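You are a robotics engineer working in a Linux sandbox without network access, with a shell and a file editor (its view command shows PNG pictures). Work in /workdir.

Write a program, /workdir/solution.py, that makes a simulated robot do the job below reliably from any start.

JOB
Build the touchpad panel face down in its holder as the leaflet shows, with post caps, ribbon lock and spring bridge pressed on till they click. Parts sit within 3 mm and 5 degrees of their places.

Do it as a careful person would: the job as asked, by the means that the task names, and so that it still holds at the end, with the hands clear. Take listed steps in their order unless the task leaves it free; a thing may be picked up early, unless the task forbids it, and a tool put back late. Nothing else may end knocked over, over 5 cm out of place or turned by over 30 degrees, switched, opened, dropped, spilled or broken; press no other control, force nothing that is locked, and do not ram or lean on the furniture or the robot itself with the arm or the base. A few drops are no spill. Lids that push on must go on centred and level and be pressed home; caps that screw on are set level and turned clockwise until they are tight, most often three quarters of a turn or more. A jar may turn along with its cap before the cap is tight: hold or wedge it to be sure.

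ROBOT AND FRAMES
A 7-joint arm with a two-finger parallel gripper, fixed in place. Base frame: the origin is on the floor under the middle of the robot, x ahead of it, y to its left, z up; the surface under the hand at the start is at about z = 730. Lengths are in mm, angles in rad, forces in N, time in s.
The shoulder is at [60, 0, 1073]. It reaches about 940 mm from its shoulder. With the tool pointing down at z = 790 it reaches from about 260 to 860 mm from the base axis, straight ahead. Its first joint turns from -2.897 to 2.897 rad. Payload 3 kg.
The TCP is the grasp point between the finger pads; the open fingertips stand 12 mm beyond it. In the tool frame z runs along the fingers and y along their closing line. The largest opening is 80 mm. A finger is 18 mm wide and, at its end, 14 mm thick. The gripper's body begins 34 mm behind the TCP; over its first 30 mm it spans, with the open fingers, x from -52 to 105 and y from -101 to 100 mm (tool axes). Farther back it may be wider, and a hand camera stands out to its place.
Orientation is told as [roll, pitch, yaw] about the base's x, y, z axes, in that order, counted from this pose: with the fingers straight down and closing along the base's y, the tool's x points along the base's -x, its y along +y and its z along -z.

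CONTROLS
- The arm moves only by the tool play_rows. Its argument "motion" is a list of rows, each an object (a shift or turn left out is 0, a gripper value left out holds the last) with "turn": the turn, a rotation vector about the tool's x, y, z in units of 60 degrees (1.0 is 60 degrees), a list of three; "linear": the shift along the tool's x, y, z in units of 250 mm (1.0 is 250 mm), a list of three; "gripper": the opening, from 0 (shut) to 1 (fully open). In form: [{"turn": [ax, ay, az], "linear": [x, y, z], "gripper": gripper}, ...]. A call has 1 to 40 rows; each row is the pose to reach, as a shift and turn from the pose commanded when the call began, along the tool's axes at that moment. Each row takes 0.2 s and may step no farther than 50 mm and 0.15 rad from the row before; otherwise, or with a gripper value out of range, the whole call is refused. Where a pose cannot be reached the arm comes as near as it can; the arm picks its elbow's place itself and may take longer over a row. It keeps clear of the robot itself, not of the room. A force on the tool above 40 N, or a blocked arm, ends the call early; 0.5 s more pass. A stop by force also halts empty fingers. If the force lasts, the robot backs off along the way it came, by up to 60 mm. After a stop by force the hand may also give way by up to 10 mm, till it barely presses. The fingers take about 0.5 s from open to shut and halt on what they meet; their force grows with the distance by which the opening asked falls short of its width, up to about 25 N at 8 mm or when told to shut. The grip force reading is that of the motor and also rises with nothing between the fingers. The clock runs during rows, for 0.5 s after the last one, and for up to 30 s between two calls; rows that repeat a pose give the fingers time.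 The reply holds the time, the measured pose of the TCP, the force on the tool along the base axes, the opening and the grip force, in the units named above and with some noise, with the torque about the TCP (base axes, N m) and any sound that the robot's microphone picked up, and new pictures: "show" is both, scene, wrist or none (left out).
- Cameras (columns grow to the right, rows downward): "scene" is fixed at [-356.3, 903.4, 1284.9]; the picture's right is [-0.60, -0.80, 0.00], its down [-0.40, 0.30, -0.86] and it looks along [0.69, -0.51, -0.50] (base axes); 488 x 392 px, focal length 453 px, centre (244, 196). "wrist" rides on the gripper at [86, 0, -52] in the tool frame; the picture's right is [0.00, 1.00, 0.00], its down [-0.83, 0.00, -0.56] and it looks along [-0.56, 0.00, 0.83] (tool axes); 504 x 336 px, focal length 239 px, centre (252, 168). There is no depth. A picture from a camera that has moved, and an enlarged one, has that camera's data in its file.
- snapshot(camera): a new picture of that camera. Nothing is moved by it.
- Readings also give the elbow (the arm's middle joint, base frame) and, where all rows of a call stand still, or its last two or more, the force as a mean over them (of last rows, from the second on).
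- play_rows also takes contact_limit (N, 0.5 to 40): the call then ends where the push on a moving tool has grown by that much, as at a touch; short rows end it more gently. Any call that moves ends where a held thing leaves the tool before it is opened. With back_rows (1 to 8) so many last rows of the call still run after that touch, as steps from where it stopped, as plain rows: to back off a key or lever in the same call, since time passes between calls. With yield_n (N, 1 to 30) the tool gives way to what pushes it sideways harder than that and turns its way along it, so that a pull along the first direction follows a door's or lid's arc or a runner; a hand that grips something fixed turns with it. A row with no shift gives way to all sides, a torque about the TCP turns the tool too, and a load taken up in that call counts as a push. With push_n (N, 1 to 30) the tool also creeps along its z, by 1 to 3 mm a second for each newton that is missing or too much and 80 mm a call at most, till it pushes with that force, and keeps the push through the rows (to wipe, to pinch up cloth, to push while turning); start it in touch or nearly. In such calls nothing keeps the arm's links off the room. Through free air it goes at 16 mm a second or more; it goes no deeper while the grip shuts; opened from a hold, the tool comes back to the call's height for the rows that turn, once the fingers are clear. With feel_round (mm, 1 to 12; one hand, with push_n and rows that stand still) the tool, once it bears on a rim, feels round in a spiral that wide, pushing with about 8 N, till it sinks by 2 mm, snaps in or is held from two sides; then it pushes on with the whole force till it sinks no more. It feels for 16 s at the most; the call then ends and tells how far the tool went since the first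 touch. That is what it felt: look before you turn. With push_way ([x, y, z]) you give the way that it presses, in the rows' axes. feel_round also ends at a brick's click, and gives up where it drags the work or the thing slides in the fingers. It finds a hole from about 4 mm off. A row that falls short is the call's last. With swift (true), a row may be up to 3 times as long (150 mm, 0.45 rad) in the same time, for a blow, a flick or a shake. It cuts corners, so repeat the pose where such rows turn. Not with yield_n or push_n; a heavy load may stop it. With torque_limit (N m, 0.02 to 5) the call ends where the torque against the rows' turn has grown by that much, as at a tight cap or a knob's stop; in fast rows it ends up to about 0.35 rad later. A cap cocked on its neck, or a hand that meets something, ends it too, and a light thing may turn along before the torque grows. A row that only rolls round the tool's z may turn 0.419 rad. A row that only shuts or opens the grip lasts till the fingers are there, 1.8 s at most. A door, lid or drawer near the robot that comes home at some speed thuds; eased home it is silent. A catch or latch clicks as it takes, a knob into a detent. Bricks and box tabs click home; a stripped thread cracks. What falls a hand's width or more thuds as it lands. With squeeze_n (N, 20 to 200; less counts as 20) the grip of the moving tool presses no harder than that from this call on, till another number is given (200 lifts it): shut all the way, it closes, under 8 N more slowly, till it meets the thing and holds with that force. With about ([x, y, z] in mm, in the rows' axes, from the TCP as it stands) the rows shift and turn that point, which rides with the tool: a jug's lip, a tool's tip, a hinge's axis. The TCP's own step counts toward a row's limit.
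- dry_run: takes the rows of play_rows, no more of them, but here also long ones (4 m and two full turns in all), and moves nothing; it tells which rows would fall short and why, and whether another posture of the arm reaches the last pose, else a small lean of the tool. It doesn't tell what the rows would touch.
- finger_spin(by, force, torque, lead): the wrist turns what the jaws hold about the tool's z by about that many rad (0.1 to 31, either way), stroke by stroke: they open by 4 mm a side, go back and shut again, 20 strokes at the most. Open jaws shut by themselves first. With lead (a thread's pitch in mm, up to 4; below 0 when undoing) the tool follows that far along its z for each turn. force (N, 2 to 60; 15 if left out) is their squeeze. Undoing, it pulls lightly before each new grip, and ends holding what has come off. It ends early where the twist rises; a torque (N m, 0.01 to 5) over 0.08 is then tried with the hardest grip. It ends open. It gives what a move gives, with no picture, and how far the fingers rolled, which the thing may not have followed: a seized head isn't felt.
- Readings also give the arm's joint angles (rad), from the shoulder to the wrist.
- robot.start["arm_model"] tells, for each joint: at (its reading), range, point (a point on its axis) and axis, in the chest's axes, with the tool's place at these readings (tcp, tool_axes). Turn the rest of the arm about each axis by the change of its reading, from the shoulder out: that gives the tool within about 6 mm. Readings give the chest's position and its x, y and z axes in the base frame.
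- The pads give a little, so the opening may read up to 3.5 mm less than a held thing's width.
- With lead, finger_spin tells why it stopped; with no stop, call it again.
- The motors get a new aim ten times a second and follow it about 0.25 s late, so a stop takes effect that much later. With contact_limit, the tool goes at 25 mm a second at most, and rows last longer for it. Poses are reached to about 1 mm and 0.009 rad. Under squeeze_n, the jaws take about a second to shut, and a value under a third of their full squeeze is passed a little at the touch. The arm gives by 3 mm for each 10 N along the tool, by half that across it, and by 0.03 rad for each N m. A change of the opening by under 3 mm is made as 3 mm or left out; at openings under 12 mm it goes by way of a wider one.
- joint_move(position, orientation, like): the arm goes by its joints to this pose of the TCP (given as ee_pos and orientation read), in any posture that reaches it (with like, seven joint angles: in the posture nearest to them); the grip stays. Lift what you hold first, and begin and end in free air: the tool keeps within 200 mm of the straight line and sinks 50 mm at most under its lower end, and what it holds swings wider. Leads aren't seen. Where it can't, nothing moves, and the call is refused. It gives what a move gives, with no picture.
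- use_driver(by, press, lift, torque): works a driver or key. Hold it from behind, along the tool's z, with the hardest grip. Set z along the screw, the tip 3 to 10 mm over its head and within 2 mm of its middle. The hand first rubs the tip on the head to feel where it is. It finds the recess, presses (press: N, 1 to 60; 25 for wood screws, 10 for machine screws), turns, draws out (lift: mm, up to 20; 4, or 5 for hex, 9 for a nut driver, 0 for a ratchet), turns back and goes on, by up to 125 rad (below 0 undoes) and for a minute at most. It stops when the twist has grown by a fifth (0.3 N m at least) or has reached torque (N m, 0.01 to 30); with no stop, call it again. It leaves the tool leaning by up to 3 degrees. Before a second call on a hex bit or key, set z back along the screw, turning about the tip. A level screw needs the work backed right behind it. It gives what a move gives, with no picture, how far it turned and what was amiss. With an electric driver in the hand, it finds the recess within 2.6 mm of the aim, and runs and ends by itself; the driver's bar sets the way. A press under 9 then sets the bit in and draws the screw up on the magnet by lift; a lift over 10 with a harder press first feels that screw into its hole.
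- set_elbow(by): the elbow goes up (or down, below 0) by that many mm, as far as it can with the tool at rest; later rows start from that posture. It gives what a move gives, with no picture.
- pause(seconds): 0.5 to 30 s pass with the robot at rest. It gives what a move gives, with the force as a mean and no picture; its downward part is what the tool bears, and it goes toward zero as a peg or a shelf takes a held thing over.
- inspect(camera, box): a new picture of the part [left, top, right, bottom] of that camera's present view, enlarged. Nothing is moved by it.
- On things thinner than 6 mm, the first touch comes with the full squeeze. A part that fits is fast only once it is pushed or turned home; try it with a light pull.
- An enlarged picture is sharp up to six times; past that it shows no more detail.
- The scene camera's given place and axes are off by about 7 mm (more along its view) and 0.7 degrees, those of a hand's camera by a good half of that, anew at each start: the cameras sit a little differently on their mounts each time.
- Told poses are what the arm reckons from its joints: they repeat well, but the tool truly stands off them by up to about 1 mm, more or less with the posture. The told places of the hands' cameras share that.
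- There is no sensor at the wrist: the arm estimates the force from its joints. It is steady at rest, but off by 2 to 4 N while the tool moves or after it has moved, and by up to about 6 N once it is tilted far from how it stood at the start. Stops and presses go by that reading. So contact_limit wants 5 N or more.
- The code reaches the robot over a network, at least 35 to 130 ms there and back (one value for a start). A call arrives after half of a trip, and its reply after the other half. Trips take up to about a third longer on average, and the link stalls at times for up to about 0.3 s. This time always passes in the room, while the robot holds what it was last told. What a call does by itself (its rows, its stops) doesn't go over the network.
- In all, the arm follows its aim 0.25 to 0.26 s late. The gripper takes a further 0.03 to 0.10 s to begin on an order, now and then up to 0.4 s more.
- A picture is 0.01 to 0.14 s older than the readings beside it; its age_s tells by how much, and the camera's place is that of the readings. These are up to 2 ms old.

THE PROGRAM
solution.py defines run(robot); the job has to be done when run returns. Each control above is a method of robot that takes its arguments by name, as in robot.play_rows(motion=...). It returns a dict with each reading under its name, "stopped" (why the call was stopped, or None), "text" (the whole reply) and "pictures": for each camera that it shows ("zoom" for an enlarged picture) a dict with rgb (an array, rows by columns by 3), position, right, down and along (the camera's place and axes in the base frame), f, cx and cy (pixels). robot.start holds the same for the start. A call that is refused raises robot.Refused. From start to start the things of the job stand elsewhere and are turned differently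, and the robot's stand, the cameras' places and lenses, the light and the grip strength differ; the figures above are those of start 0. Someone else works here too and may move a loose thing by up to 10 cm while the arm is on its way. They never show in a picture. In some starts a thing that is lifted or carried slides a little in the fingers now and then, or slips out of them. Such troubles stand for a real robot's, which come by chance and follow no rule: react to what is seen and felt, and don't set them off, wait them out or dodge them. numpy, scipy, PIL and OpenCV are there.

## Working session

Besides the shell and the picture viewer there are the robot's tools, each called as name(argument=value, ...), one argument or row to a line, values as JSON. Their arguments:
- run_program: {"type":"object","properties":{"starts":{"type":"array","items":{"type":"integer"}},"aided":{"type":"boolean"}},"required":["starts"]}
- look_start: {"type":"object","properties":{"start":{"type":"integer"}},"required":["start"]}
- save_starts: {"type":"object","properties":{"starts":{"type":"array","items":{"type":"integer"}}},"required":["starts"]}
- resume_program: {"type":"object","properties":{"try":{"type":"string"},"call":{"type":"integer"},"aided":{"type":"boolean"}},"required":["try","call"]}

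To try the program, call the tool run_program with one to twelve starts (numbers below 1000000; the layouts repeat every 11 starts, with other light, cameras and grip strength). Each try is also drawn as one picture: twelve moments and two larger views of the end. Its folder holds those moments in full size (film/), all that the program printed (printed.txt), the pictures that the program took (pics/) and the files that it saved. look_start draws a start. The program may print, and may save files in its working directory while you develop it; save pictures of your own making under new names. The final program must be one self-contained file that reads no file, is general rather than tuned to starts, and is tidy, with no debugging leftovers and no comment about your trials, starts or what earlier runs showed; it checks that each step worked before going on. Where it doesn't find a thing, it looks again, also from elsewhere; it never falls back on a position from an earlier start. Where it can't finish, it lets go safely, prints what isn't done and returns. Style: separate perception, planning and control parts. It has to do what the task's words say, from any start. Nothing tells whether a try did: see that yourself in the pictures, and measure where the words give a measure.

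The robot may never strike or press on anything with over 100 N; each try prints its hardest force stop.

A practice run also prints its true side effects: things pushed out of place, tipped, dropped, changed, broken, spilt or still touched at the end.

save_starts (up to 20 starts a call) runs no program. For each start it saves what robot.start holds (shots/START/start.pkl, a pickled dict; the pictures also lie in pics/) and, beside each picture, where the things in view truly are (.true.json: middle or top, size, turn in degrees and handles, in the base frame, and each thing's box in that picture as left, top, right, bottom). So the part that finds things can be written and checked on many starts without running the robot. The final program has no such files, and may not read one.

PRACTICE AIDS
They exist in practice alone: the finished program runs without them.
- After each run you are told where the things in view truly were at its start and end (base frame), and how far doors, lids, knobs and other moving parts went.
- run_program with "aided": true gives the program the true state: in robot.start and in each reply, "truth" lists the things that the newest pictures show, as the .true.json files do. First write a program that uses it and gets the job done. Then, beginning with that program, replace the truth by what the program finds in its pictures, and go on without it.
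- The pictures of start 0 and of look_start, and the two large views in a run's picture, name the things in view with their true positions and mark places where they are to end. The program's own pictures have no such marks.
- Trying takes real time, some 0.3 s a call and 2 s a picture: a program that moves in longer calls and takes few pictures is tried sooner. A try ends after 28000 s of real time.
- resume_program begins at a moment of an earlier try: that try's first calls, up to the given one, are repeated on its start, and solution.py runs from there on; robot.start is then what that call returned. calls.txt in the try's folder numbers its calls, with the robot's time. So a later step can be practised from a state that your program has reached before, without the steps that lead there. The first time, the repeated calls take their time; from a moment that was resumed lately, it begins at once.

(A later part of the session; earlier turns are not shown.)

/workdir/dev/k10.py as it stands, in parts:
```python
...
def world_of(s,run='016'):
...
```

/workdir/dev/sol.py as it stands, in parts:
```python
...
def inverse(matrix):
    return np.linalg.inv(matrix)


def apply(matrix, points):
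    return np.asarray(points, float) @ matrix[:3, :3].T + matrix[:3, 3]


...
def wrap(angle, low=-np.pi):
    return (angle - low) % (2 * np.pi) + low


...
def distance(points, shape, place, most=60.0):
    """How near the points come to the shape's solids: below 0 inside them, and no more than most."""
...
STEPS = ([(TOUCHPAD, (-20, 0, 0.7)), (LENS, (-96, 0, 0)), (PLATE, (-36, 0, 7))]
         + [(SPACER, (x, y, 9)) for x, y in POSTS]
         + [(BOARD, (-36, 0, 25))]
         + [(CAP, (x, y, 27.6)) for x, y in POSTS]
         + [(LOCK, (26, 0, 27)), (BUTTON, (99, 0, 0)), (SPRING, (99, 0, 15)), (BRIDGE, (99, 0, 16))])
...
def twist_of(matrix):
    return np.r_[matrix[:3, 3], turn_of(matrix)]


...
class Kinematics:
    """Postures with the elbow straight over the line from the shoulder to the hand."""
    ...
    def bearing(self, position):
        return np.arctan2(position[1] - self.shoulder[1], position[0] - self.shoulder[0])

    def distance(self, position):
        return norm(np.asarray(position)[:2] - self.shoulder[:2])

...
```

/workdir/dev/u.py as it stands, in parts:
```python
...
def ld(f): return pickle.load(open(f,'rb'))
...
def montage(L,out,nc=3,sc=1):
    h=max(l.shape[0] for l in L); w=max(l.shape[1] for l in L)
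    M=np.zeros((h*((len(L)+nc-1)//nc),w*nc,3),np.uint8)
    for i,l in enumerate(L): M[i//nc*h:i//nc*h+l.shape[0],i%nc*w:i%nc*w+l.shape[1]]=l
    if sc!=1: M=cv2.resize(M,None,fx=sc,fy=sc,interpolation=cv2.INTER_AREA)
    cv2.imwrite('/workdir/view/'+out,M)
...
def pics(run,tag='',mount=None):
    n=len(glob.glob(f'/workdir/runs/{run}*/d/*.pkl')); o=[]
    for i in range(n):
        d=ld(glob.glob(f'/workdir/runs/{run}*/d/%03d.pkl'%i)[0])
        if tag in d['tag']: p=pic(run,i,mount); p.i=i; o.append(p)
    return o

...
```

```bash
cd /workdir; grep -H "FAIL\|CRASH" runs/017_*/log.txt; echo; grep -H FELL runs/017_*/log.txt | sed 's/runs.017_start//; s/.log.txt//' | cut -c1-150
```

```text
runs/017_start34/log.txt:FAIL the display lens could not be gripped
runs/017_start35/log.txt:FAIL the door button is gone
runs/017_start35/log.txt:FAIL the button spring could not be picked up
runs/017_start35/log.txt:FAIL the button spring could not be picked up
runs/017_start36/log.txt:FAIL the display lens slipped out of the fingers
runs/017_start36/log.txt:FAIL the spring bridge could not be gripped
runs/017_start36/log.txt:FAIL the spring bridge could not be gripped
runs/017_start40/log.txt:FAIL the touchpad could not be gripped
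runs/017_start44/log.txt:FAIL the touchpad could not be gripped
runs/017_start44/log.txt:FAIL the backing plate slipped out of the fingers
runs/017_start45/log.txt:FAIL the circuit board could not be gripped
runs/017_start46/log.txt:FAIL the button spring cannot be reached
runs/017_start46/log.txt:FAIL the button spring cannot be reached

34:FELL post cap from [-105.  -49.   76.] v 110 to [-111. -132.    0.] tilt 180 yaw -120.0 [730.0, 742.0]
34:FELL post cap from [-70. -59.  76.] v 121 to [  42. -125.    1.] tilt 90 yaw -18.0 [728.0, 745.0]
34:FELL post cap from [ 282. -146.   76.] v 106 to [ 300. -154.    0.] tilt 0 yaw -112.0 [730.0, 742.0]
34:FELL post cap from [35. 45. 76.] v 142 to [ 1. 47. 34.] tilt 90 yaw 55.0 [761.0, 778.0]
34:FELL ribbon lock from [228. -58.  78.] v 130 to [ 324. -120.    1.] tilt 180 yaw 82.0 [730.0, 744.0]
34:FELL door button from [156.  23.  80.] v 113 to [177.  34.   7.] tilt 3 yaw 144.0 [730.0, 757.0]
34:FELL button spring from [227. -21.  77.] v 77 to [243.  16.   1.] tilt 90 yaw -48.0 [728.0, 746.0]
34:FELL spring bridge from [113.  -6.  87.] v 178 to [171. -21.  10.] tilt 170 yaw -43.0 [725.0, 768.0]
35:FELL touchpad from [189.  50.  74.] v 57 to [180.  30.  29.] tilt 22 yaw -97.0 [727.0, 800.0]
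35:FELL display lens from [-155.   -9.   64.] v 161 to [-177.  -12.    2.] tilt 0 yaw 89.0 [730.0, 744.0]
35:FELL backing plate from [-161.   17.   62.] v 167 to [-196.   15.   24.] tilt 14 yaw -90.0 [730.0, 788.0]
35:FELL circuit board from [-87. -29.  68.] v 144 to [-76. -38.  41.] tilt 9 yaw -92.0 [748.0, 803.0]
35:FELL ribbon lock from [99.  2. 63.] v 76 to [87.  7. 11.] tilt 166 yaw 83.0 [736.0, 755.0]
35:FELL spring bridge from [142. -64.  71.] v 128 to [164. -98.   8.] tilt 0 yaw 45.0 [730.0, 756.0]
36:FELL post cap from [-18.  55.  76.] v 161 UNSEEN
36:FELL post cap from [-78.  18.  76.] v 179 UNSEEN
36:FELL post cap from [-7. 32. 76.] v 76 UNSEEN
36:FELL post cap from [ 169. -116.   76.] v 133 UNSEEN
36:FELL ribbon lock from [  3. -83.  79.] v 110 UNSEEN
36:FELL door button from [231. -15.  80.] v 157 UNSEEN
36:FELL button spring from [280.  43.  78.] v 85 UNSEEN
37:FELL post cap from [-121.  -40.   76.] v 36 to [ -88. -148.    0.] tilt 180 yaw -100.0 [730.0, 742.0]
37:FELL post cap from [-103.   36.   76.] v 75 to [-92.  31.  33.] tilt 0 yaw -99.0 [763.0, 775.0]
37:FELL post cap from [160. -42.  76.] v 122 to [183. -42.   0.] tilt 0 yaw -143.0 [730.0, 742.0]
37:FELL post cap from [99. 55. 76.] v 184 to [ 95. 105.   1.] tilt 90 yaw -78.0 [727.0, 746.0]
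37:FELL ribbon lock from [28. -6. 79.] v 30 to [ 83. -49.  20.] tilt 112 yaw -135.0 [740.0, 772.0]
37:FELL door button from [ 166. -112.   80.] v 219 to [ 179. -136.    6.] tilt 0 yaw -45.0 [730.0, 755.0]
37:FELL button spring from [157.   9.  77.] v 105 to [176.  13.   2.] tilt 0 yaw -42.0 [730.0, 746.0]
37:FELL spring bridge from [137.  -1.  86.] v 181 to [175. -10.  10.] tilt 19 yaw 123.0 [730.0, 762.0]
38:FELL post cap from [-106.  -48.   76.] v 141 to [ -85. -122.    1.] tilt 0 yaw 31.0 [730.0, 742.0]
38:FELL post cap from [ -61. -123.   76.] v 135 to [ -51. -149.    1.] tilt 0 yaw -26.0 [730.0, 742.0]
38:FELL post cap from [ 78. -54.  76.] v 135 to [  39. -180.    2.] tilt 90 yaw -8.0 [728.0, 745.0]
38:FELL post cap from [-10.  75.  76.] v 69 to [ 28. 140.   2.] tilt 90 yaw 163.0 [728.0, 745.0]
38:FELL ribbon lock from [88. 22. 79.] v 115 to [121.  30.  12.] tilt 0 yaw 135.0 [740.0, 754.0]
38:FELL door button from [123.   2.  81.] v 155 to [173.   1.  11.] tilt 8 yaw 122.0 [729.0, 762.0]
38:FELL button spring from [285. -84.  77.] v 70 to [294. -88.   3.] tilt 0 yaw 124.0 [730.0, 746.0]
38:FELL spring bridge from [130. -35.  87.] v 129 to [146. -40.  13.] tilt 78 yaw -44.0 [732.0, 763.0]
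40:FELL post cap from [-55.  11.  76.] v 85 to [-44.  21.  34.] tilt 0 yaw 48.0 [763.0, 775.0]
40:FELL post cap from [-26. -94.  76.] v 175 to [ -14. -110.    1.] tilt 0 yaw -138.0 [730.0, 742.0]
40:FELL post cap from [173. -34.  76.] v 214 to [200. -16.   2.] tilt 90 yaw -110.0 [727.0, 746.0]
40:FELL post cap from [59. 48. 76.] v 148 to [86. 44. 12.] tilt 90 yaw -43.0 [738.0, 755.0]
40:FELL ribbon lock from [  39. -110.   78.] v 79 to [  41. -118.    2.] tilt 0 yaw -46.0 [730.0, 744.0]
40:FELL door button from [149. -28.  80.] v 51 to [194. -32.   6.] tilt 138 yaw -35.0 [718.0, 765.0]
40:FELL button spring from [-23. -90.  77.] v 70 to [-34. -95.   3.] tilt 0 yaw 86.0 [730.0, 746.0]
40:FELL spring bridge from [317. -62.  87.] v 222 to [357. -74.   8.] tilt 0 yaw -44.0 [730.0, 756.0]
41:FELL post cap from [-89.  12.  76.] v 71 to [-38.  25.  33.] tilt 90 yaw 85.0 [761.0, 778.0]
41:FELL post cap from [-61. -28.  76.] v 106 to [-102.  -34.   32.] tilt 180 yaw 131.0 [763.0, 775.0]
41:FELL post cap from [ 51. -47.  76.] v 72 to [ 57. -90.  -1.] tilt 0 yaw 65.0 [730.0, 742.0]
41:FELL post cap from [138. -27.  76.] v 111 to [185. -38.   0.] tilt 90 yaw -168.0 [728.0, 745.0]
41:FELL ribbon lock from [ 16. -22.  78.] v 164 to [-21. -26.  33.] tilt 180 yaw -174.0 [763.0, 777.0]
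41:FELL door button from [185. -67.  80.] v 213 to [169. -36.   9.] tilt 10 yaw -84.0 [729.0, 762.0]
41:FELL button spring from [97.  9. 78.] v 37 to [ 90. -19.   6.] tilt 90 yaw 119.0 [735.0, 750.0]
41:FELL spring bridge from [290. -11.  87.] v 222 to [315. -13.   6.] tilt 0 yaw -89.0 [730.0, 756.0]
42:FELL grey spacer from [-13. -86.  65.] v 215 to [ 11. -97.   2.] tilt 0 yaw 84.0 [730.0, 746.0]
42:FELL grey spacer from [-51.  25.  65.] v 126 to [-35.  91.   0.] tilt 90 yaw -94.0 [728.0, 744.0]
42:FELL grey spacer from [-21. -89.  65.] v 77 to [-33. -95.   2.] tilt 0 yaw 75.0 [730.0, 746.0]
42:FELL grey spacer from [-138.  -98.   65.] v 57 to [-146. -103.    2.] tilt 0 yaw 129.0 [730.0, 746.0]
42:FELL post cap from [-110.  -93.   60.] v 139 to [-132. -113.    0.] tilt 180 yaw -83.0 [730.0, 742.0]
42:FELL post cap from [-113.   36.   60.] v 112 to [-90.   5.  21.] tilt 90 yaw -49.0 [748.0, 765.0]
42:FELL post cap from [ 66. -45.  61.] v 98 to [66. -8. 11.] tilt 90 yaw 46.0 [738.0, 755.0]
42:FELL post cap from [71. 31. 61.] v 119 to [110.  14.   8.] tilt 72 yaw 82.0 [735.0, 754.0]
42:FELL ribbon lock from [177. -88.  63.] v 90 to [189. -93.   1.] tilt 0 yaw -45.0 [730.0, 744.0]
42:FELL door button from [96. 15. 64.] v 76 to [78. 19. 20.] tilt 10 yaw 141.0 [739.0, 774.0]
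42:FELL button spring from [  99. -123.   62.] v 192 to [  96. -146.    2.] tilt 0 yaw 136.0 [730.0, 746.0]
42:FELL spring bridge from [176.  -6.  71.] v 154 to [200.  -7.   7.] tilt 0 yaw -45.0 [730.0, 756.0]
43:FELL post cap from [-125.   39.   76.] v 131 to [-135.  154.    1.] tilt 90 yaw -164.0 [728.0, 745.0]
43:FELL post cap from [-112.   47.   76.] v 42 to [-89. 106.   1.] tilt 90 yaw -173.0 [728.0, 745.0]
43:FELL post cap from [ 50. -59.  76.] v 164 to [ 52. -85.   0.] tilt 0 yaw -96.0 [730.0, 742.0]
43:FELL post cap from [216. -72.  75.] v 132 to [228. -80.   0.] tilt 0 yaw 82.0 [730.0, 742.0]
43:FELL ribbon lock from [148.  31.  78.] v 129 to [173.  38.   1.] tilt 0 yaw -45.0 [730.0, 744.0]
43:FELL door button from [290.  14.  80.] v 207 to [318.  14.   6.] tilt 0 yaw -45.0 [730.0, 755.0]
43:FELL button spring from [205.  68.  77.] v 199 to [221.  76.   2.] tilt 0 yaw -7.0 [730.0, 746.0]
43:FELL spring bridge from [220. -50.  87.] v 67 to [231. -56.   7.] tilt 0 yaw -46.0 [730.0, 756.0]
44:FELL post cap from [-108.  -71.   75.] v 108 UNSEEN
44:FELL post cap from [-18. -85.  76.] v 136 to [  23. -123.    2.] tilt 90 yaw -38.0 [728.0, 745.0]
44:FELL post cap from [145. -80.  76.] v 172 to [165. -87.   1.] tilt 0 yaw 0.0 [730.0, 742.0]
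44:FELL post cap from [131.  31.  76.] v 124 to [245.   1.   2.] tilt 90 yaw 80.0 [727.0, 746.0]
44:FELL ribbon lock from [24. -8. 78.] v 103 to [ 17. -24.  36.] tilt 23 yaw -29.0 [761.0, 782.0]
44:FELL door button from [217.  51.  80.] v 109 to [236.  58.   7.] tilt 0 yaw -44.0 [730.0, 755.0]
44:FELL button spring from [ 89. -29.  77.] v 99 to [ 86. -40.  13.] tilt 0 yaw 77.0 [740.0, 756.0]
44:FELL spring bridge from [157.  -8.  86.] v 165 to [172.  -9.   8.] tilt 0 yaw -45.0 [730.0, 756.0]
45:FELL post cap from [-61. -68.  76.] v 75 to [-63. -73.   7.] tilt 180 yaw 24.0 [736.0, 748.0]
45:FELL post cap from [-100.    1.   76.] v 187 to [-60. -22.  34.] tilt 180 yaw -81.0 [763.0, 775.0]
45:FELL post cap from [ 185. -103.   76.] v 182 to [ 207. -112.    1.] tilt 0 yaw -112.0 [730.0, 742.0]
45:FELL post cap from [34. 45. 76.] v 87 to [39. 45. 35.] tilt 90 yaw 53.0 [761.0, 778.0]
45:FELL ribbon lock from [273. -70.  79.] v 178 to [293. -75.   2.] tilt 0 yaw -45.0 [730.0, 744.0]
45:FELL door button from [243.  58.  80.] v 210 to [279.  71.   7.] tilt 0 yaw 135.0 [730.0, 755.0]
45:FELL button spring from [307. -34.  77.] v 62 to [315. -35.   3.] tilt 0 yaw -23.0 [730.0, 746.0]
45:FELL spring bridge from [116.  -8.  87.] v 61 to [124. -11.  27.] tilt 0 yaw 135.0 [749.0, 775.0]
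46:FELL post cap from [-52. -61.  76.] v 133 to [ -79. -101.    1.] tilt 90 yaw -104.0 [727.0, 746.0]
46:FELL post cap from [-55.  23.  76.] v 111 to [-28.  22.  34.] tilt 90 yaw 90.0 [760.0, 779.0]
46:FELL post cap from [187. -38.  76.] v 135 to [196. -59.   0.] tilt 180 yaw -125.0 [730.0, 742.0]
46:FELL post cap from [241.  16.  76.] v 199 to [292.  15.   0.] tilt 180 yaw 52.0 [730.0, 742.0]
46:FELL ribbon lock from [87.  2. 79.] v 79 to [103.   3.   7.] tilt 0 yaw -96.0 [736.0, 750.0]
46:FELL door button from [159.  41.  80.] v 214 to [178.  54.   6.] tilt 0 yaw -92.0 [730.0, 755.0]
46:FELL spring bridge from [134. -52.  86.] v 219 to [133. -88.   7.] tilt 180 yaw 180.0 [730.0, 756.0]
```

```bash
cd /workdir; ls; grep -v "^  pic\|^swing\|^again" runs/017_start36/log.txt | cut -c1-220 | head -90
```

```text
__pycache__
dev
pics
runs
shots
solution.py
src
start0
view
frame 0.58 0.92
mount [86.3 -3.6 -45.8|-0.469 -0.464 1.524] frame [420.1 434.2 735.9|0.000 0.000 -0.785] [(0.85), (0.73), (0.85), (0.76)]
leaflet [15.4 186.5 0.0|0.000 0.000 -0.043] [-789.306 -257.858] [544.024 420.069]
stock backing plate [([-366.0, 139.0], (0.85))]
stock circuit board [([-283.0, -57.0], (0.75))]
stock touchpad [([250.0, 31.0], (0.9))]
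stock door button [([429.0, -39.0], (0.87))]
stock spring bridge [([245.0, -54.0], (0.7)), ([245.0, -55.0], (0.63)), ([245.0, -56.0], (0.52))]
stock display lens [([-342.0, -202.0], (0.6))]
stock ribbon lock [([-28.0, -196.0], (0.84)), ([-505.0, -100.0], (0.31))]
stock post cap [([36.0, 104.0], (0.78)), ([227.0, -192.0], (0.75)), ([-74.0, 122.0], (0.75)), ([156.0, -115.0], (0.74))]
stock grey spacer [([-48.0, -109.0], (0.82)), ([373.0, 66.0], (0.79)), ([23.0, -127.0], (0.78)), ([30.0, -164.0], (0.76)), ([-255.0, 161.0], (0.7)), ([365.0, 56.0], (0.47)), ([232.0, 351.0], (0.43)), ([-583.0, -129.0], (
FIRST 8
fetch touchpad  [250.  31.   0.]
examined touchpad [-0.1 -0.8 0.0|0.000 0.000 0.003] True T(-0.2 -0.5 0.1 yaw 0 tilt 0)
take 60.2 [0.1 -0.2 -0.0|0.000 0.000 -0.004] 6.5 36.6 None
held [-0.1 0.0 -0.5|-0.002 0.009 0.001] 0.81 168 T(0.3 -0.1 -0.0 yaw -0 tilt 0)
held [-0.1 0.0 -0.3|-0.003 0.007 -0.002] 0.81 171 T(0.7 0.6 -0.0 yaw -0 tilt 0)
local frame [0.3 0.7 0.0|-0.000 0.000 -0.001] 0.81 276
hover 67.5 [0.2 -0.0 6.2|-0.000 -0.002 -0.001] F [1.4, -1.0, -0.1] 6.5  
lower 69.0 [0.2 0.2 0.6|-0.005 -0.000 -0.001] F [0.3, -0.9, 0.7] 6.5 stopped in row 5: the force on the tool changed by as much as was asked; the commanded pose now lies on the row's line, as far along as the tool got st
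placed [-0.3 0.9 -0.1|-0.013 0.010 0.004] 0.92 215 T(-0.6 -0.6 0.4 yaw 0 tilt 0)
fetch display lens  [-342. -202.    0.]
examined display lens [-0.5 -0.3 0.0|0.000 0.000 0.003] True T(-0.3 -0.5 0.3 yaw 0 tilt 0)
take 80.3 [-0.0 0.2 -0.2|0.000 -0.005 0.001] 25.1 35.6 None
held [0.1 -0.1 -0.1|0.001 0.016 -0.000] 1.0 87 T(0.7 -0.1 -0.1 yaw 0 tilt 0)
DROPPED display lens the held thing left the tool; the commanded pose is now the measured one [221.8 538.  800. ]
FAIL the display lens slipped out of the fingers
fetch backing plate ([3.14, 0.2, 0.0, 0.0], 1.1) [-366.  139.    0.]
examined backing plate [0.1 -0.4 0.0|0.000 0.000 0.001] True T(-0.7 -0.3 0.1 yaw -0 tilt 0)
take 91.2 [-1.0 0.3 -0.7|-0.002 -0.002 -0.002] 27.5 35.8 None
fetch backing plate  [-360.   80.    0.]
examined backing plate [0.2 0.7 0.0|0.000 0.000 -0.003] True T(0.7 0.0 0.1 yaw 0 tilt 0)
take 108.9 [-0.1 0.1 -0.2|-0.000 -0.002 -0.000] 27.5 35.6 None
held [0.2 -0.0 -0.4|0.003 -0.008 -0.000] 1.0 186 T(0.6 0.8 0.2 yaw 0 tilt 0)
held [0.2 -0.0 -0.4|0.004 -0.007 -0.000] 0.88 187 T(0.6 -0.5 -0.1 yaw 0 tilt 1)
local frame [-0.0 0.0 0.0|0.000 0.000 -0.000] 0.0 0
hover 117.3 [-0.2 0.3 31.1|-0.002 0.002 -0.004] F [1.4, -1.6, -0.4] 27.5  
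lower 120.9 [-0.4 0.9 0.5|-0.001 0.002 -0.004] F [0.9, 0.0, 0.5] 27.5 stopped in row 15: the force on the tool changed by as much as was asked; the commanded pose now lies on the row's line, as far along as the tool got 
placed [-0.8 1.0 0.5|0.003 0.002 -0.003] 0.89 271 T(0.4 1.3 0.1 yaw -0 tilt 0)
fetch grey spacer  [ -48. -109.    0.]
coil 0.027
examined grey spacer [0.3 0.1 0.0|0.000 0.000 0.000] True T(-0.4 -0.6 0.1 yaw 0 tilt 0)
take 133.2 [-0.7 -0.2 -0.5|-0.002 -0.002 0.001] 10.8 36.4 None
held [0.7 -0.1 -0.5|-0.001 -0.004 -0.000] 0.9 62 T(-0.2 0.7 -0.1 yaw 0 tilt 0)
held [0.5 -0.0 -0.4|0.002 -0.000 -0.000] 0.97 63 T(0.3 -0.4 -0.1 yaw 0 tilt 0)
local frame [-0.1 0.0 0.0|0.000 0.000 -0.002] 0.92 51
hover 139.2 [0.1 -0.0 28.5|-0.003 0.000 -0.000] F [1.7, -0.9, -0.6] 10.8  
lower 142.6 [0.0 0.3 -0.4|-0.003 0.000 -0.000] F [1.7, -1.2, 1.7] 10.8 stopped in row 14: the force on the tool changed by as much as was asked; the commanded pose now lies on the row's line, as far along as the tool got
placed [-0.7 0.1 0.8|-0.001 -0.000 0.000] 0.75 112 T(-0.2 0.4 0.1 yaw 0 tilt 0)
fetch grey spacer  [  23. -127.    0.]
coil 0.036
examined grey spacer [-0.2 -0.4 0.0|0.000 0.000 -0.000] True T(0.5 -0.1 0.1 yaw 0 tilt 0)
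take 153.2 [0.3 0.3 0.4|-0.005 0.002 0.007] 10.8 35.7 None
held [0.7 -0.0 -0.5|0.002 -0.000 0.000] 0.93 61 T(0.5 -0.1 -0.1 yaw 0 tilt 0)
held [0.6 -0.0 -0.5|0.002 0.000 0.000] 0.97 61 T(-0.1 -0.3 -0.5 yaw 0 tilt 0)
local frame [-0.4 0.4 0.0|-0.000 0.000 -0.002] 0.92 37
hover 159.1 [-0.1 -0.1 27.7|0.000 -0.001 -0.000] F [0.8, -0.8, 0.9] 10.8  
lower 162.3 [-0.2 -0.2 -0.3|-0.002 -0.002 0.000] F [1.2, 0.0, 2.3] 10.8 stopped in row 14: the force on the tool changed by as much as was asked; the commanded pose now lies on the row's line, as far along as the tool go
placed [-0.6 -0.6 0.3|-0.008 -0.001 -0.000] 0.8 112 T(0.1 -0.2 0.1 yaw 0 tilt 0)
fetch grey spacer  [-255.  161.    0.]
coil 0.03
examined grey spacer [3.7 -2.8 0.0|0.000 0.000 -0.000] True T(0.3 0.3 0.1 yaw 0 tilt 0)
take 174.0 [-0.5 -0.6 0.1|-0.000 0.001 0.001] 10.8 36.1 None
held [0.6 -0.1 -0.6|0.001 -0.004 -0.000] 0.89 62 T(0.3 -0.1 -0.1 yaw 0 tilt 0)
held [0.4 -0.1 -0.5|-0.001 -0.004 -0.000] 0.97 63 T(-0.2 -0.3 -0.5 yaw 0 tilt 0)
local frame [0.2 0.3 0.0|-0.000 -0.000 0.000] 0.7 98
hover 181.1 [0.4 -0.0 28.6|-0.000 -0.000 0.000] F [-0.2, -0.3, 2.4] 10.8  
lower 184.4 [0.6 0.0 -0.4|-0.000 -0.000 0.000] F [1.6, -1.8, 1.1] 10.8 stopped in row 14: the force on the tool changed by as much as was asked; the commanded pose now lies on the row's line, as far along as the tool got
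placed [0.1 0.3 0.6|0.001 -0.002 -0.000] 0.71 112 T(0.4 0.7 0.1 yaw 0 tilt 0)
fetch grey spacer  [  30. -164.    0.]
coil 0.036
examined grey spacer [0.4 -0.1 0.0|0.000 0.000 0.000] True T(-0.6 0.3 0.1 yaw 0 tilt 0)
take 194.8 [0.2 -0.2 0.2|-0.005 -0.003 0.001] 10.8 36.2 None
held [0.7 -0.0 -0.4|0.001 -0.002 0.000] 1.0 61 T(0.2 -0.6 -0.1 yaw 0 tilt 0)
held [0.7 -0.0 -0.4|0.003 0.000 -0.000] 0.97 61 T(0.1 -0.1 -0.6 yaw 0 tilt 0)
local frame [-0.4 0.6 0.0|-0.000 -0.000 0.001] 0.91 56
hover 202.4 [-0.4 -0.4 28.7|0.002 -0.002 -0.001] F [0.8, 0.4, 0.2] 10.8  
lower 205.7 [-0.4 -0.4 -0.2|0.002 -0.002 -0.001] F [1.7, -0.3, 3.0] 10.8 stopped in row 13: the force on the tool changed by as much as was asked; the commanded pose now lies on the row's line, as far along as the tool g
placed [-0.8 -0.3 0.1|0.002 0.002 -0.000] 0.72 112 T(-0.3 -0.7 0.1 yaw 0 tilt 0)
fetch circuit board  [-283.  -57.    0.]
examined circuit board [-0.1 -0.1 0.0|0.000 0.000 -0.001] True T(-0.2 -0.1 -0.1 yaw -0 tilt 0)
take 219.9 [0.2 0.0 -0.4|-0.003 -0.002 -0.000] 31.6 35.9 None
held [0.0 -0.0 -0.2|0.004 0.001 0.000] 0.88 239 T(-0.2 -0.5 0.1 yaw -0 tilt 0)
held [0.0 -0.0 -0.2|0.004 0.001 -0.000] 0.88 239 T?
local frame [-0.3 0.3 0.1|-0.000 0.000 0.000] 0.97 72
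hover 231.0 [-0.7 0.1 12.1|-0.001 -0.004 0.003] F [1.7, -1.3, 0.3] 31.6  
lower 233.2 [-0.9 0.4 0.2|-0.001 0.001 0.003] F [0.5, -1.6, 2.8] 31.6 stopped in row 8: the force on the tool changed by as much as was asked; the commanded pose now lies on the row's line, as far along as the tool got s
placed [-1.1 0.2 0.3|0.003 0.001 0.002] 0.88 340 T?
fetch post cap  [ 36. 104.   0.]
```

```bash
cd /workdir; grep -v "^  pic\|^again" runs/017_start36/log.txt | cut -c1-260 | tail -42; ls runs/017_start36; cat runs/017_start36/printed.txt | tail -20
```

```text
examined post cap [0.3 -0.4 0.0|0.000 0.000 -0.000] True T?
take 291.9 [0.4 -0.2 0.3|-0.006 0.003 0.000] 13.0 35.9 None
swing 295.1 None 
swing 299.8 None 
FELL post cap from [ 169. -116.   76.] v 133 UNSEEN
fetch ribbon lock  [ -28. -196.    0.]
swing 302.5 None 
examined ribbon lock [0.1 -0.3 0.0|0.000 0.000 0.001] True T?
take 307.1 [0.2 -0.3 -0.2|0.003 -0.000 -0.003] 19.2 35.9 None
swing 310.0 None 
swing 314.7 None 
FELL ribbon lock from [  3. -83.  79.] v 110 UNSEEN
fetch door button  [429. -39.   0.]
swing 318.5 None 
examined door button [-0.1 -0.0 0.0|0.000 0.000 0.001] True T?
take 323.7 [-0.6 -0.5 -0.4|0.004 -0.004 -0.000] 27.0 35.2 None
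swing 328.1 None 
swing 332.6 None 
FELL door button from [231. -15.  80.] v 157 UNSEEN
fetch grey spacer  [373.  66.   0.]
swing 336.1 None 
coil 0.28
examined button spring [-1.5 0.6 0.0|0.000 0.000 0.000] False T?
fetch button spring  [372.  65.   0.]
swing 338.1 None 
coil 0.276
examined button spring [-0.0 -0.0 0.0|0.000 0.000 0.000] True T?
take 342.9 [0.3 0.2 -0.2|0.004 0.002 0.000] 12.7 35.9 None
swing 346.1 None 
swing 350.1 None 
FELL button spring from [280.  43.  78.] v 85 UNSEEN
fetch spring bridge  [245. -54.   0.]
swing 353.4 None 
examined spring bridge [-0.7 -0.5 0.0|0.000 0.000 0.009] True T?
take 356.8 [0.2 1.3 -25.1|-0.001 -0.005 -0.000] 35.6 0.2 stopped in row 3: the force on the tool changed by as much as was asked; the commanded pose now lies on the row's line, as far along as the tool got
FAIL the spring bridge could not be gripped
fetch spring bridge  [246. -55.   0.]
swing 359.9 None 
examined spring bridge [-1.9 0.0 0.0|0.000 0.000 0.001] True T?
take 363.2 [-0.3 3.4 -23.1|-0.030 -0.003 -0.003] 35.6 0.0 stopped in row 3: the force on the tool changed by as much as was asked; the commanded pose now lies on the row's line, as far along as the tool got
FAIL the spring bridge could not be gripped
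END 366.9
calls.txt
d
film
film.png
log.txt
pics
printed.txt
solution.py
```

```bash
cd /workdir; grep -v "^  pic\|^swing" runs/017_start35/log.txt | cut -c1-330 | grep -B6 -A1 "FAIL" | head -60; grep -v "^  pic\|^swing" runs/017_start46/log.txt | cut -c1-330 | grep -B6 -A1 "FAIL" | head -30
```

```text
take 165.6 [-0.2 0.1 -0.0|0.000 0.001 -0.002] 19.2 26.8 None
FELL ribbon lock from [99.  2. 63.] v 76 to [87.  7. 11.] tilt 166 yaw 83.0 [736.0, 755.0]
fetch door button  [192.  62.   0.]
again door button 16 []
again door button 130 [((42.3), (0.23), ([0.53, 0.68, 0.53, 1.  , 1.  , 1.68]))]
again door button 150 [((40.9), (0.27), ([0.61, 0.83, 0.48, 1.  , 1.  , 0.7 ])), ((13.7), (0.17), ([0.39, 0.81, 0.5 , 1.  , 1.  , 0.64]))]
FAIL the door button is gone
fetch grey spacer  [ 117. -137.    0.]
--
coil 0.028
examined grey spacer [0.0 0.0 0.0|0.000 0.000 -0.000] True T(0.5 -0.1 1.3 yaw 0 tilt 0)
fetch grey spacer  [ 117. -135.    0.]
again grey spacer 16 [((0.0), (0.79), ([0.88, 0.8 , 1.  , 1.  , 1.  , 4.36]))]
coil 0.028
examined grey spacer [-0.0 0.0 0.0|0.000 0.000 0.000] True T(0.5 -0.2 1.3 yaw 0 tilt 0)
FAIL the button spring could not be picked up
fetch grey spacer  [ 117. -135.    0.]
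--
coil 0.03
examined grey spacer [-0.0 0.0 0.0|0.000 0.000 -0.000] True T(0.5 -0.1 1.3 yaw 0 tilt 0)
fetch grey spacer  [ 117. -135.    0.]
again grey spacer 16 [((0.0), (0.79), ([0.88, 0.8 , 1.  , 1.  , 1.  , 4.36]))]
coil 0.031
examined grey spacer [0.0 -0.0 0.0|0.000 0.000 0.000] True T(0.5 -0.1 1.3 yaw 0 tilt 0)
FAIL the button spring could not be picked up
fetch spring bridge  [ 243. -217.    0.]
fetch door button  [193.  63.   0.]
again door button 16 []
again door button 130 [((0.4), (0.7), ([0.87, 0.81, 0.9 , 1.  , 1.  , 1.54]))]
examined door button [0.4 -0.1 0.0|0.000 0.000 0.003] True T(-1.2 -0.2 0.6 yaw -0 tilt 0)
take 402.9 [0.2 0.5 -0.4|0.002 -0.007 0.000] 34.4 45.2 None
FELL door button from [159.  41.  80.] v 214 to [178.  54.   6.] tilt 0 yaw -92.0 [730.0, 755.0]
FAIL the button spring cannot be reached
FAIL the button spring cannot be reached
fetch spring bridge  [ 244. -215.    0.]
```

```bash
cd /workdir; grep -v "^  pic\|^swing" runs/016_start28/log.txt | cut -c1-250 | grep -A14 "STEP ribbon"; cat dev/h9.py; cat dev/k10.py | head -40; grep -h "^fetch.*\[.*\[" runs/016_*/log.txt runs/017_*/log.txt | sort | uniq | cut -c1-120
```

```text
STEP ribbon lock (26, 0, 27) 338.0
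fetch ribbon lock ([4.19, 0.4, 0.0, 0.25], 6.0) [332. 232.   0.]
again ribbon lock 16 [((5.3), (0.13), ([0.28, 0.82, 0.51, 1.  , 1.  , 4.32]))]
again ribbon lock 130 [((3.5), (0.71), ([0.88, 0.89, 0.86, 1.  , 1.  , 1.49]))]
examined ribbon lock [-2.9 -2.0 0.0|0.000 0.000 -0.000] True T(0.4 2.7 -0.0 yaw -0 tilt 0)
take 364.9 [0.2 0.5 -0.9|0.005 0.002 -0.000] 0.0 25.9 None
fetch ribbon lock ([4.06, 0.3, 0.0, 0.25], 5.9) [335. 233.   0.]
again ribbon lock 16 [((22.8), (0.17), ([0.29, 0.82, 0.64, 1.  , 1.  , 3.99]))]
again ribbon lock 130 [((25.5), (0.52), ([0.9 , 0.88, 0.61, 1.  , 1.  , 1.32]))]
examined ribbon lock [24.0 -8.5 0.0|0.000 0.000 1.188] False T(0.5 2.9 -0.0 yaw 1 tilt 0)
STEP door button (99, 0, 0) 385.8
fetch door button  [193. -42.   0.]
again door button 16 []
again door button 130 [((0.5), (0.75), ([0.82, 0.88, 0.98, 1.  , 1.  , 1.5 ]))]
examined door button [-0.4 0.5 0.0|0.000 0.000 0.004] True T(1.4 1.1 -0.0 yaw -0 tilt 0)
from u import *
st=ld('shots/0/start.pkl'); K=Kinematics(st)
#K.forward(K.solve(tool_pose((600,0,750),0))); print(pv.round())
mount=pose((86,0,-52))
for s in map(int,sys.argv[1:]):
    P,T=survey(s+11); F=tpose([t for t in T if t['name']=='panel frame'][0])
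    W=World(F,table_tone(P[1],F))
    for k in (1,0,2,4,5): W.chart(P[k])
    W.loose=[Item(k,tpose(t)) for t in T for k in set(k for k,_ in STEPS) if k.name==t['name']]
    pl=Planner(K,W,mount); out=[]; t0=time.time(); q=K.solve(tool_pose(F[:3,3]+[0,0,100],0.8))
    for kind,seat in STEPS:
        it=[i for i in W.loose if i.kind is kind][0]; S=F@pose(seat)
        r=pl.to_seat(it,S)
        if r is None:
            g=pl.any_grasp(it)
            pos=apply(inverse(W.bench),it.pose[:3,3])[:2].round()
            if g is None: out.append(f'\n   NO {kind.name} {pos} r{K.distance(it.pose[:3,3]):.0f}'); W.loose.remove(it); continue
            rp=pl.resting_place(it,g,S); qq=K.solve(it.pose@g.tool)
            out.append(f'\n   fetch {kind.name} {pos} r{K.distance(it.pose[:3,3]):.0f} {g.dbg} t{time.time()-t0:.0f} q7 {qq[6]:.1f} clr {pl.clearance(qq,g.opening,W.obstacles(it)):.0f} -> '+('None' if rp is None else str(apply(inverse(W.bench),rp[:3,3])[:2].round())))
            if rp is None: W.loose.remove(it); continue
            it.pose=rp; r=pl.to_seat(it,S)
        g,goal=r; qa=K.solve(it.pose@g.tool); qb=K.solve(goal@g.tool)
        ca,cb=pl.clearance(qa,g.opening,W.obstacles(it)),pl.clearance(qb,kind.grip.width+7,W.obstacles(it))
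        r1=pl.route(q,it.pose@g.tool@APPROACH,80,W.obstacles())
        r2=pl.route(r1[-1][1],shifted(goal@g.tool,(0,0,max(kind.entry+8,52-seat[2]))),kind.grip.width,W.obstacles(it),apply(g.held,kind.shape.skin)); q=r2[-1][1]
        out+=[f'{kind.name.split()[-1][:4]} {ca:.0f}/{cb:.0f} {qb[6]:.0f};']*int(ca<8 or abs(qb[6])>2.5)
        W.loose.remove(it); W.built.append(Item(kind,goal))
    print(s,W.seen_low.round(),W.seen_high.round(),'%.1fs'%(time.time()-t0),*out)
from u import *
CAL=ld('cal016.pkl')
def world_of(s,run='016'):
    m,F=CAL[s]; r=f'{run}_start{s}'; P=pics(r,'survey',m); P=[p for k,p in enumerate(P) if p.i-P[0].i==k]
    o=pic(r,P[0].i-6,m); w=World(F,table_tone(o,F)); w.chart(o)
    for p in P: w.chart(p)
    w.leaflet=fit_leaflet(P,w.leaflet)
    T={}
    for p in P:
        for t in p.d['truth']: T[(t['name'],tuple(t['centre']))]=t
    return w,P,list(T.values())
if __name__=='__main__':
  wanted=Counter(SPACER if k is SPRING else k for k,_ in STEPS)
  tr={};fa={}
  for s in range(23,34):
    w,P,T=world_of(s); P=P[:5]; views=[(p,relative_tones(p,w.table)) for p in P]; loose=[]
    for kind in sorted(wanted,key=lambda k:-k.size.prod()):
        bl=w.fixtures()+[i.solid for i in loose]; found=[]
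        for p,t in views: found+=find_parts(p,t,kind,level_pose(*p.on_level(p.centre,w.table_z),yaw_of(p.tool)),400,bl+[p.hand],wanted[kind]+1)
        TT=[t for t in T if t['name']==kind.name or (kind is SPACER and t['name']==SPRING.name)]
        for t in TT:
            c=[i for i in found if norm(i.pose[:2,3]-t['centre'][:2])<12]
            b=max(c,key=lambda i:i.merit) if c else None
            tr.setdefault(t['name'],[]).append((round(b.merit,2) if b else 0,s,len(c),b.dbg.tolist() if b else apply(inverse(w.bench),t['centre']).round()))
            if b: loose.append(b)
        for i in found:
            if all(norm(i.pose[:2,3]-t['centre'][:2])>max(kind.size)/2+10 for t in TT): fa.setdefault(kind.name,[]).append((round(i.merit,2),s,apply(inverse(w.bench),i.pose[:3,3])[:2].round().tolist(),getattr(i,'dbg',np.zeros(1)).tolist()))
  for k in tr:
    print(k,len(tr[k]),np.median([t[0] for t in tr[k]]))
    for t in sorted(tr[k],key=lambda t:t[0])[:2]: print('   T',*t)
    for t in sorted(fa.get(k,[]),key=lambda t:-t[0])[:3]:
        if t[0]>.25: print('   F',*t)
fetch backing plate ([0.0, -0.4, 0.0, 0.0], 2.3) [-392.  103.    0.]
fetch backing plate ([0.0, 0.3, 0.0, 0.0], 1.5) [-377.   87.    0.]
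fetch backing plate ([0.0, 0.3, 0.0, 0.0], 1.5) [-378.   88.    0.]
fetch backing plate ([3.14, 0.2, 0.0, 0.0], 1.1) [-366.  139.    0.]
fetch backing plate ([3.14, 0.4, 0.0, 0.0], 2.1) [-392.  103.    0.]
fetch backing plate ([3.14, 0.4, 0.0, 0.25], 3.5) [-360.   97.    0.]
fetch backing plate ([4.71, 0.2, 0.0, 0.0], 1.9) [-327.   78.    0.]
fetch backing plate ([4.71, 0.3, -6.0, 0.0], 2.8) [-362.  171.    0.]
fetch backing plate ([4.71, 0.3, -6.0, 0.0], 2.8) [-363.  169.    0.]
fetch backing plate ([4.71, 0.3, 0.0, 0.0], 2.1) [-333.   88.    0.]
fetch backing plate ([4.71, 0.3, 0.0, 0.0], 2.1) [-334.   90.    0.]
fetch backing plate ([6.15, -0.5, 0.0, 0.0], 3.8) [-361.   98.    0.]
fetch button spring ([2.58, -0.7, -18.0, 0.0], 4.9) [375. 224.   0.]
fetch button spring ([2.58, -0.7, -18.0, 0.0], 5.2) [375. 225.   0.]
fetch door button ([3.14, 0.0, 12.0, 0.0], 1.3) [437.  34.   0.]
fetch grey spacer ([-2.03, 0.2, 0.0, 0.0], 1.0) [-33. 161.   0.]
fetch grey spacer ([-2.03, 0.2, 0.0, 0.0], 1.0) [-35. 160.   0.]
fetch grey spacer ([2.58, -0.7, -6.0, 0.0], 3.2) [373. 215.   0.]
fetch post cap ([-0.93, 0.3, -6.0, 0.25], 3.7) [186. 156.   0.]
fetch post cap ([-1.06, 0.3, 0.0, 0.0], 1.7) [185. 157.   0.]
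fetch post cap ([-1.26, 0.3, 0.0, 0.0], 1.2) [187. 172.   0.]
fetch post cap ([-1.43, -0.5, 0.0, 0.25], 5.3) [ 7. 81.  0.]
fetch post cap ([-1.44, -0.5, 0.0, 0.0], 4.3) [ 7. 83.  0.]
fetch post cap ([-1.44, -0.5, 0.0, 0.25], 5.3) [ 8. 82.  0.]
fetch post cap ([-1.68, -0.1, 0.0, 0.0], 2.1) [-65.  89.   0.]
fetch post cap ([-1.69, -0.1, 0.0, 0.0], 2.1) [-65.  89.   0.]
fetch post cap ([4.89, 0.3, 0.0, 0.0], 1.2) [187. 172.   0.]
fetch ribbon lock ([1.57, 0.0, 0.0, 0.0], 2.1) [ 55. 106.   0.]
fetch ribbon lock ([1.7, 0.0, 0.0, 0.0], 2.4) [ 56. 104.   0.]
fetch ribbon lock ([4.06, 0.3, 0.0, 0.25], 5.9) [335. 233.   0.]
fetch ribbon lock ([4.19, 0.4, 0.0, 0.25], 6.0) [332. 232.   0.]
fetch spring bridge ([2.75, 0.2, 0.0, 0.0], 3.8) [477. -38.   0.]
fetch touchpad ([4.71, 0.4, 6.0, 0.0], 2.9) [258. 115.   0.]
fetch touchpad ([4.71, 0.4, 6.0, 0.0], 2.9) [259. 115.   0.]
```

```bash
cd /workdir; python3 - <<'E'
import glob,re
import numpy as np
for f in sorted(glob.glob('runs/01[567]_*/log.txt')):
    L=open(f).read().split('\n'); k=''
    for l in L:
        if l.startswith('fetch'): k=l[6:22]
        if l.startswith('held'):
            m=re.search(r'T\(([-\d. ]+) yaw (-?\d+) tilt (\S+)\)',l)
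            if m:
                t=np.array(m.group(1).split(),float)
                if np.abs(t).max()>1.8 or abs(int(m.group(2)))>1 or float(m.group(3))>2: print(f[5:16],k,l[:130])
E
```

```text
016_start25 spring bridge  [ held [0.1 -0.1 2.7|-0.001 -0.013 -0.001] 0.76 127 T(2.1 0.0 0.9 yaw -0 tilt 1)
016_start27 button spring  [ held [-0.4 0.1 -0.3|0.001 -0.040 0.000] 0.72 67 T(-1.9 -0.4 0.7 yaw 0 tilt 0)
016_start28 grey spacer  [-1 held [-0.2 -0.1 0.6|0.002 -0.000 -0.000] 0.94 68 T(-2.1 0.2 0.0 yaw 0 tilt 0)
016_start28 grey spacer  [-1 held [0.2 -0.1 -0.1|-0.000 0.003 0.000] 0.94 68 T(-2.0 -0.1 -1.0 yaw 0 tilt 0)
016_start28 grey spacer  [   held [-0.3 -0.1 0.0|0.001 -0.003 -0.000] 0.94 69 T(-2.1 -0.6 -0.6 yaw 0 tilt 0)
016_start28 grey spacer  [   held [-0.0 -0.1 0.4|0.005 0.003 0.000] 0.96 70 T(-2.1 0.1 0.0 yaw 0 tilt 1)
016_start28 grey spacer  [   held [-0.4 -0.1 0.6|0.007 -0.001 -0.000] 0.94 70 T(-2.0 0.6 -0.5 yaw 0 tilt 1)
016_start28 post cap  [ -34. held [-0.9 -0.1 0.6|0.001 -0.001 -0.000] 1.0 43 T(-2.0 0.8 -0.5 yaw 0 tilt 0)
016_start28 post cap  [ 359. held [-0.8 -0.1 1.2|0.000 -0.003 0.000] 1.0 43 T(-1.9 -0.1 0.2 yaw 0 tilt 1)
016_start28 button spring  [ held [0.1 -0.2 0.2|-0.001 -0.001 -0.000] 0.76 67 T(-2.1 0.9 -1.0 yaw 0 tilt 0)
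016_start28 button spring  [ held [0.2 0.1 1.8|-0.001 0.003 0.000] 0.65 69 T(-2.5 0.7 0.0 yaw 0 tilt 0)
016_start28 button spring  [ held [0.0 -0.1 0.1|-0.001 0.002 -0.000] 0.7 67 T(-3.0 0.3 -0.5 yaw 0 tilt 0)
016_start31 grey spacer  [ 1 held [-0.6 -0.0 1.2|-0.008 -0.006 -0.000] 0.96 69 T(-1.9 0.4 0.8 yaw 0 tilt 1)
016_start31 circuit board  [ held [0.1 -0.0 1.5|-0.006 0.003 -0.000] 0.71 278 T(-0.4 0.6 1.9 yaw 0 tilt 1)
016_start31 spring bridge  [ held [0.9 0.2 3.1|-0.001 -0.022 -0.009] 0.67 131 T(3.0 0.3 1.2 yaw 0 tilt 0)
016_start31 spring bridge  [ held [1.0 -0.0 3.1|0.001 -0.019 -0.002] 0.71 129 T(2.0 0.5 1.0 yaw 0 tilt 0)
016_start33 spring bridge  [ held [0.0 0.1 2.4|0.000 -0.009 0.001] 0.75 127 T(1.9 0.3 0.4 yaw 0 tilt 0)
017_start38 grey spacer  [ - held [0.2 -0.0 -0.5|0.001 0.000 -0.000] 0.95 64 T(-1.3 0.5 -2.2 yaw 0 tilt 0)
017_start38 grey spacer  [   held [0.1 -0.1 -0.6|-0.000 -0.000 0.000] 0.97 62 T(-2.3 0.1 -0.9 yaw 0 tilt 0)
017_start38 grey spacer  [26 held [0.4 -0.0 -0.4|0.001 0.002 -0.000] 0.87 62 T(-0.8 -0.1 -1.9 yaw 0 tilt 0)
017_start41 grey spacer  [   held [-0.0 0.0 -0.2|-0.000 -0.006 0.000] 0.94 64 T(-2.0 0.1 -0.3 yaw 0 tilt 0)
017_start44 grey spacer  [-3 held [0.5 -0.1 -0.7|0.001 -0.001 0.000] 0.88 64 T(-0.1 -0.3 -1.9 yaw 0 tilt 0)
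017_start44 grey spacer  [-3 held [0.4 -0.0 -0.6|0.002 -0.001 0.000] 0.95 64 T(-0.3 -0.4 -1.9 yaw 0 tilt 0)
017_start44 grey spacer  [ - held [0.5 -0.0 -0.8|-0.001 -0.007 -0.000] 0.93 68 T(-0.4 0.2 -1.9 yaw 0 tilt 0)
```

```bash
cd /workdir/dev; cat > m1.py <<'E'
from u import *
from k10 import world_of
st=ld('../shots/0/start.pkl'); K=Kinematics(st)
for s in range(23,34):
    w,P,T=world_of(s)
    o=[]
    for t in T:
        k=[k for k,_ in STEPS if k.name==t['name']]
        if k and K.distance(t['centre'])>790:
            b=K.bearing(t['centre']); o.append((t['name'],round(K.distance(t['centre'])),apply(inverse(w.bench),t['centre'])[:2].round().tolist(),round(np.degrees(wrap(np.radians(t['yaw'])-b))) if k[0].turns else ''))
    print(s%11,round(K.distance(w.frame[:3,3])),twist_of(inverse(w.bench)@w.leaflet)[[0,1,5]].round(1),o)
    if s==28: montage([p.rgb[:,:,::-1] for p in pics('016_start28','lock table')][:4],'a.png',2)
E
python3 m1.py
```

```text
1 564 [ 14.8 197.2   0. ] [('door button', 792, [373.0, 111.0], 132)]
2 566 [ -0.8 187.   -0. ] [('backing plate', 829, [-377.0, 89.0], 145)]
3 565 [ 15.7 184.5  -0. ] [('backing plate', 816, [-366.0, 138.0], -15)]
4 662 [-62.1 171.2  -0.1] [('touchpad', 818, [259.0, 114.0], 19), ('backing plate', 860, [-391.0, 102.0], -2), ('post cap', 840, [186.0, 157.0], '')]
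5 664 [ 29.8 149.9  -0. ] [('backing plate', 864, [-360.0, 97.0], 16), ('door button', 795, [438.0, 34.0], 98)]
6 511 [ 87.5 170.6   0.1] [('ribbon lock', 817, [333.0, 236.0], 102)]
7 664 [-87.7 226.9  -0. ] [('backing plate', 844, [-333.0, 90.0], -89), ('grey spacer', 828, [-33.0, 162.0], ''), ('post cap', 847, [187.0, 174.0], '')]
8 604 [-36.7 163.    0.1] []
9 564 [  3.2 196.4   0. ] [('backing plate', 791, [-351.0, 119.0], -25)]
10 562 [ 92.6 158.5   0. ] [('button spring', 870, [374.0, 224.0], '')]
0 564 [ 75.4 203.9  -0.1] [('backing plate', 840, [-363.0, 169.0], -123)]
```

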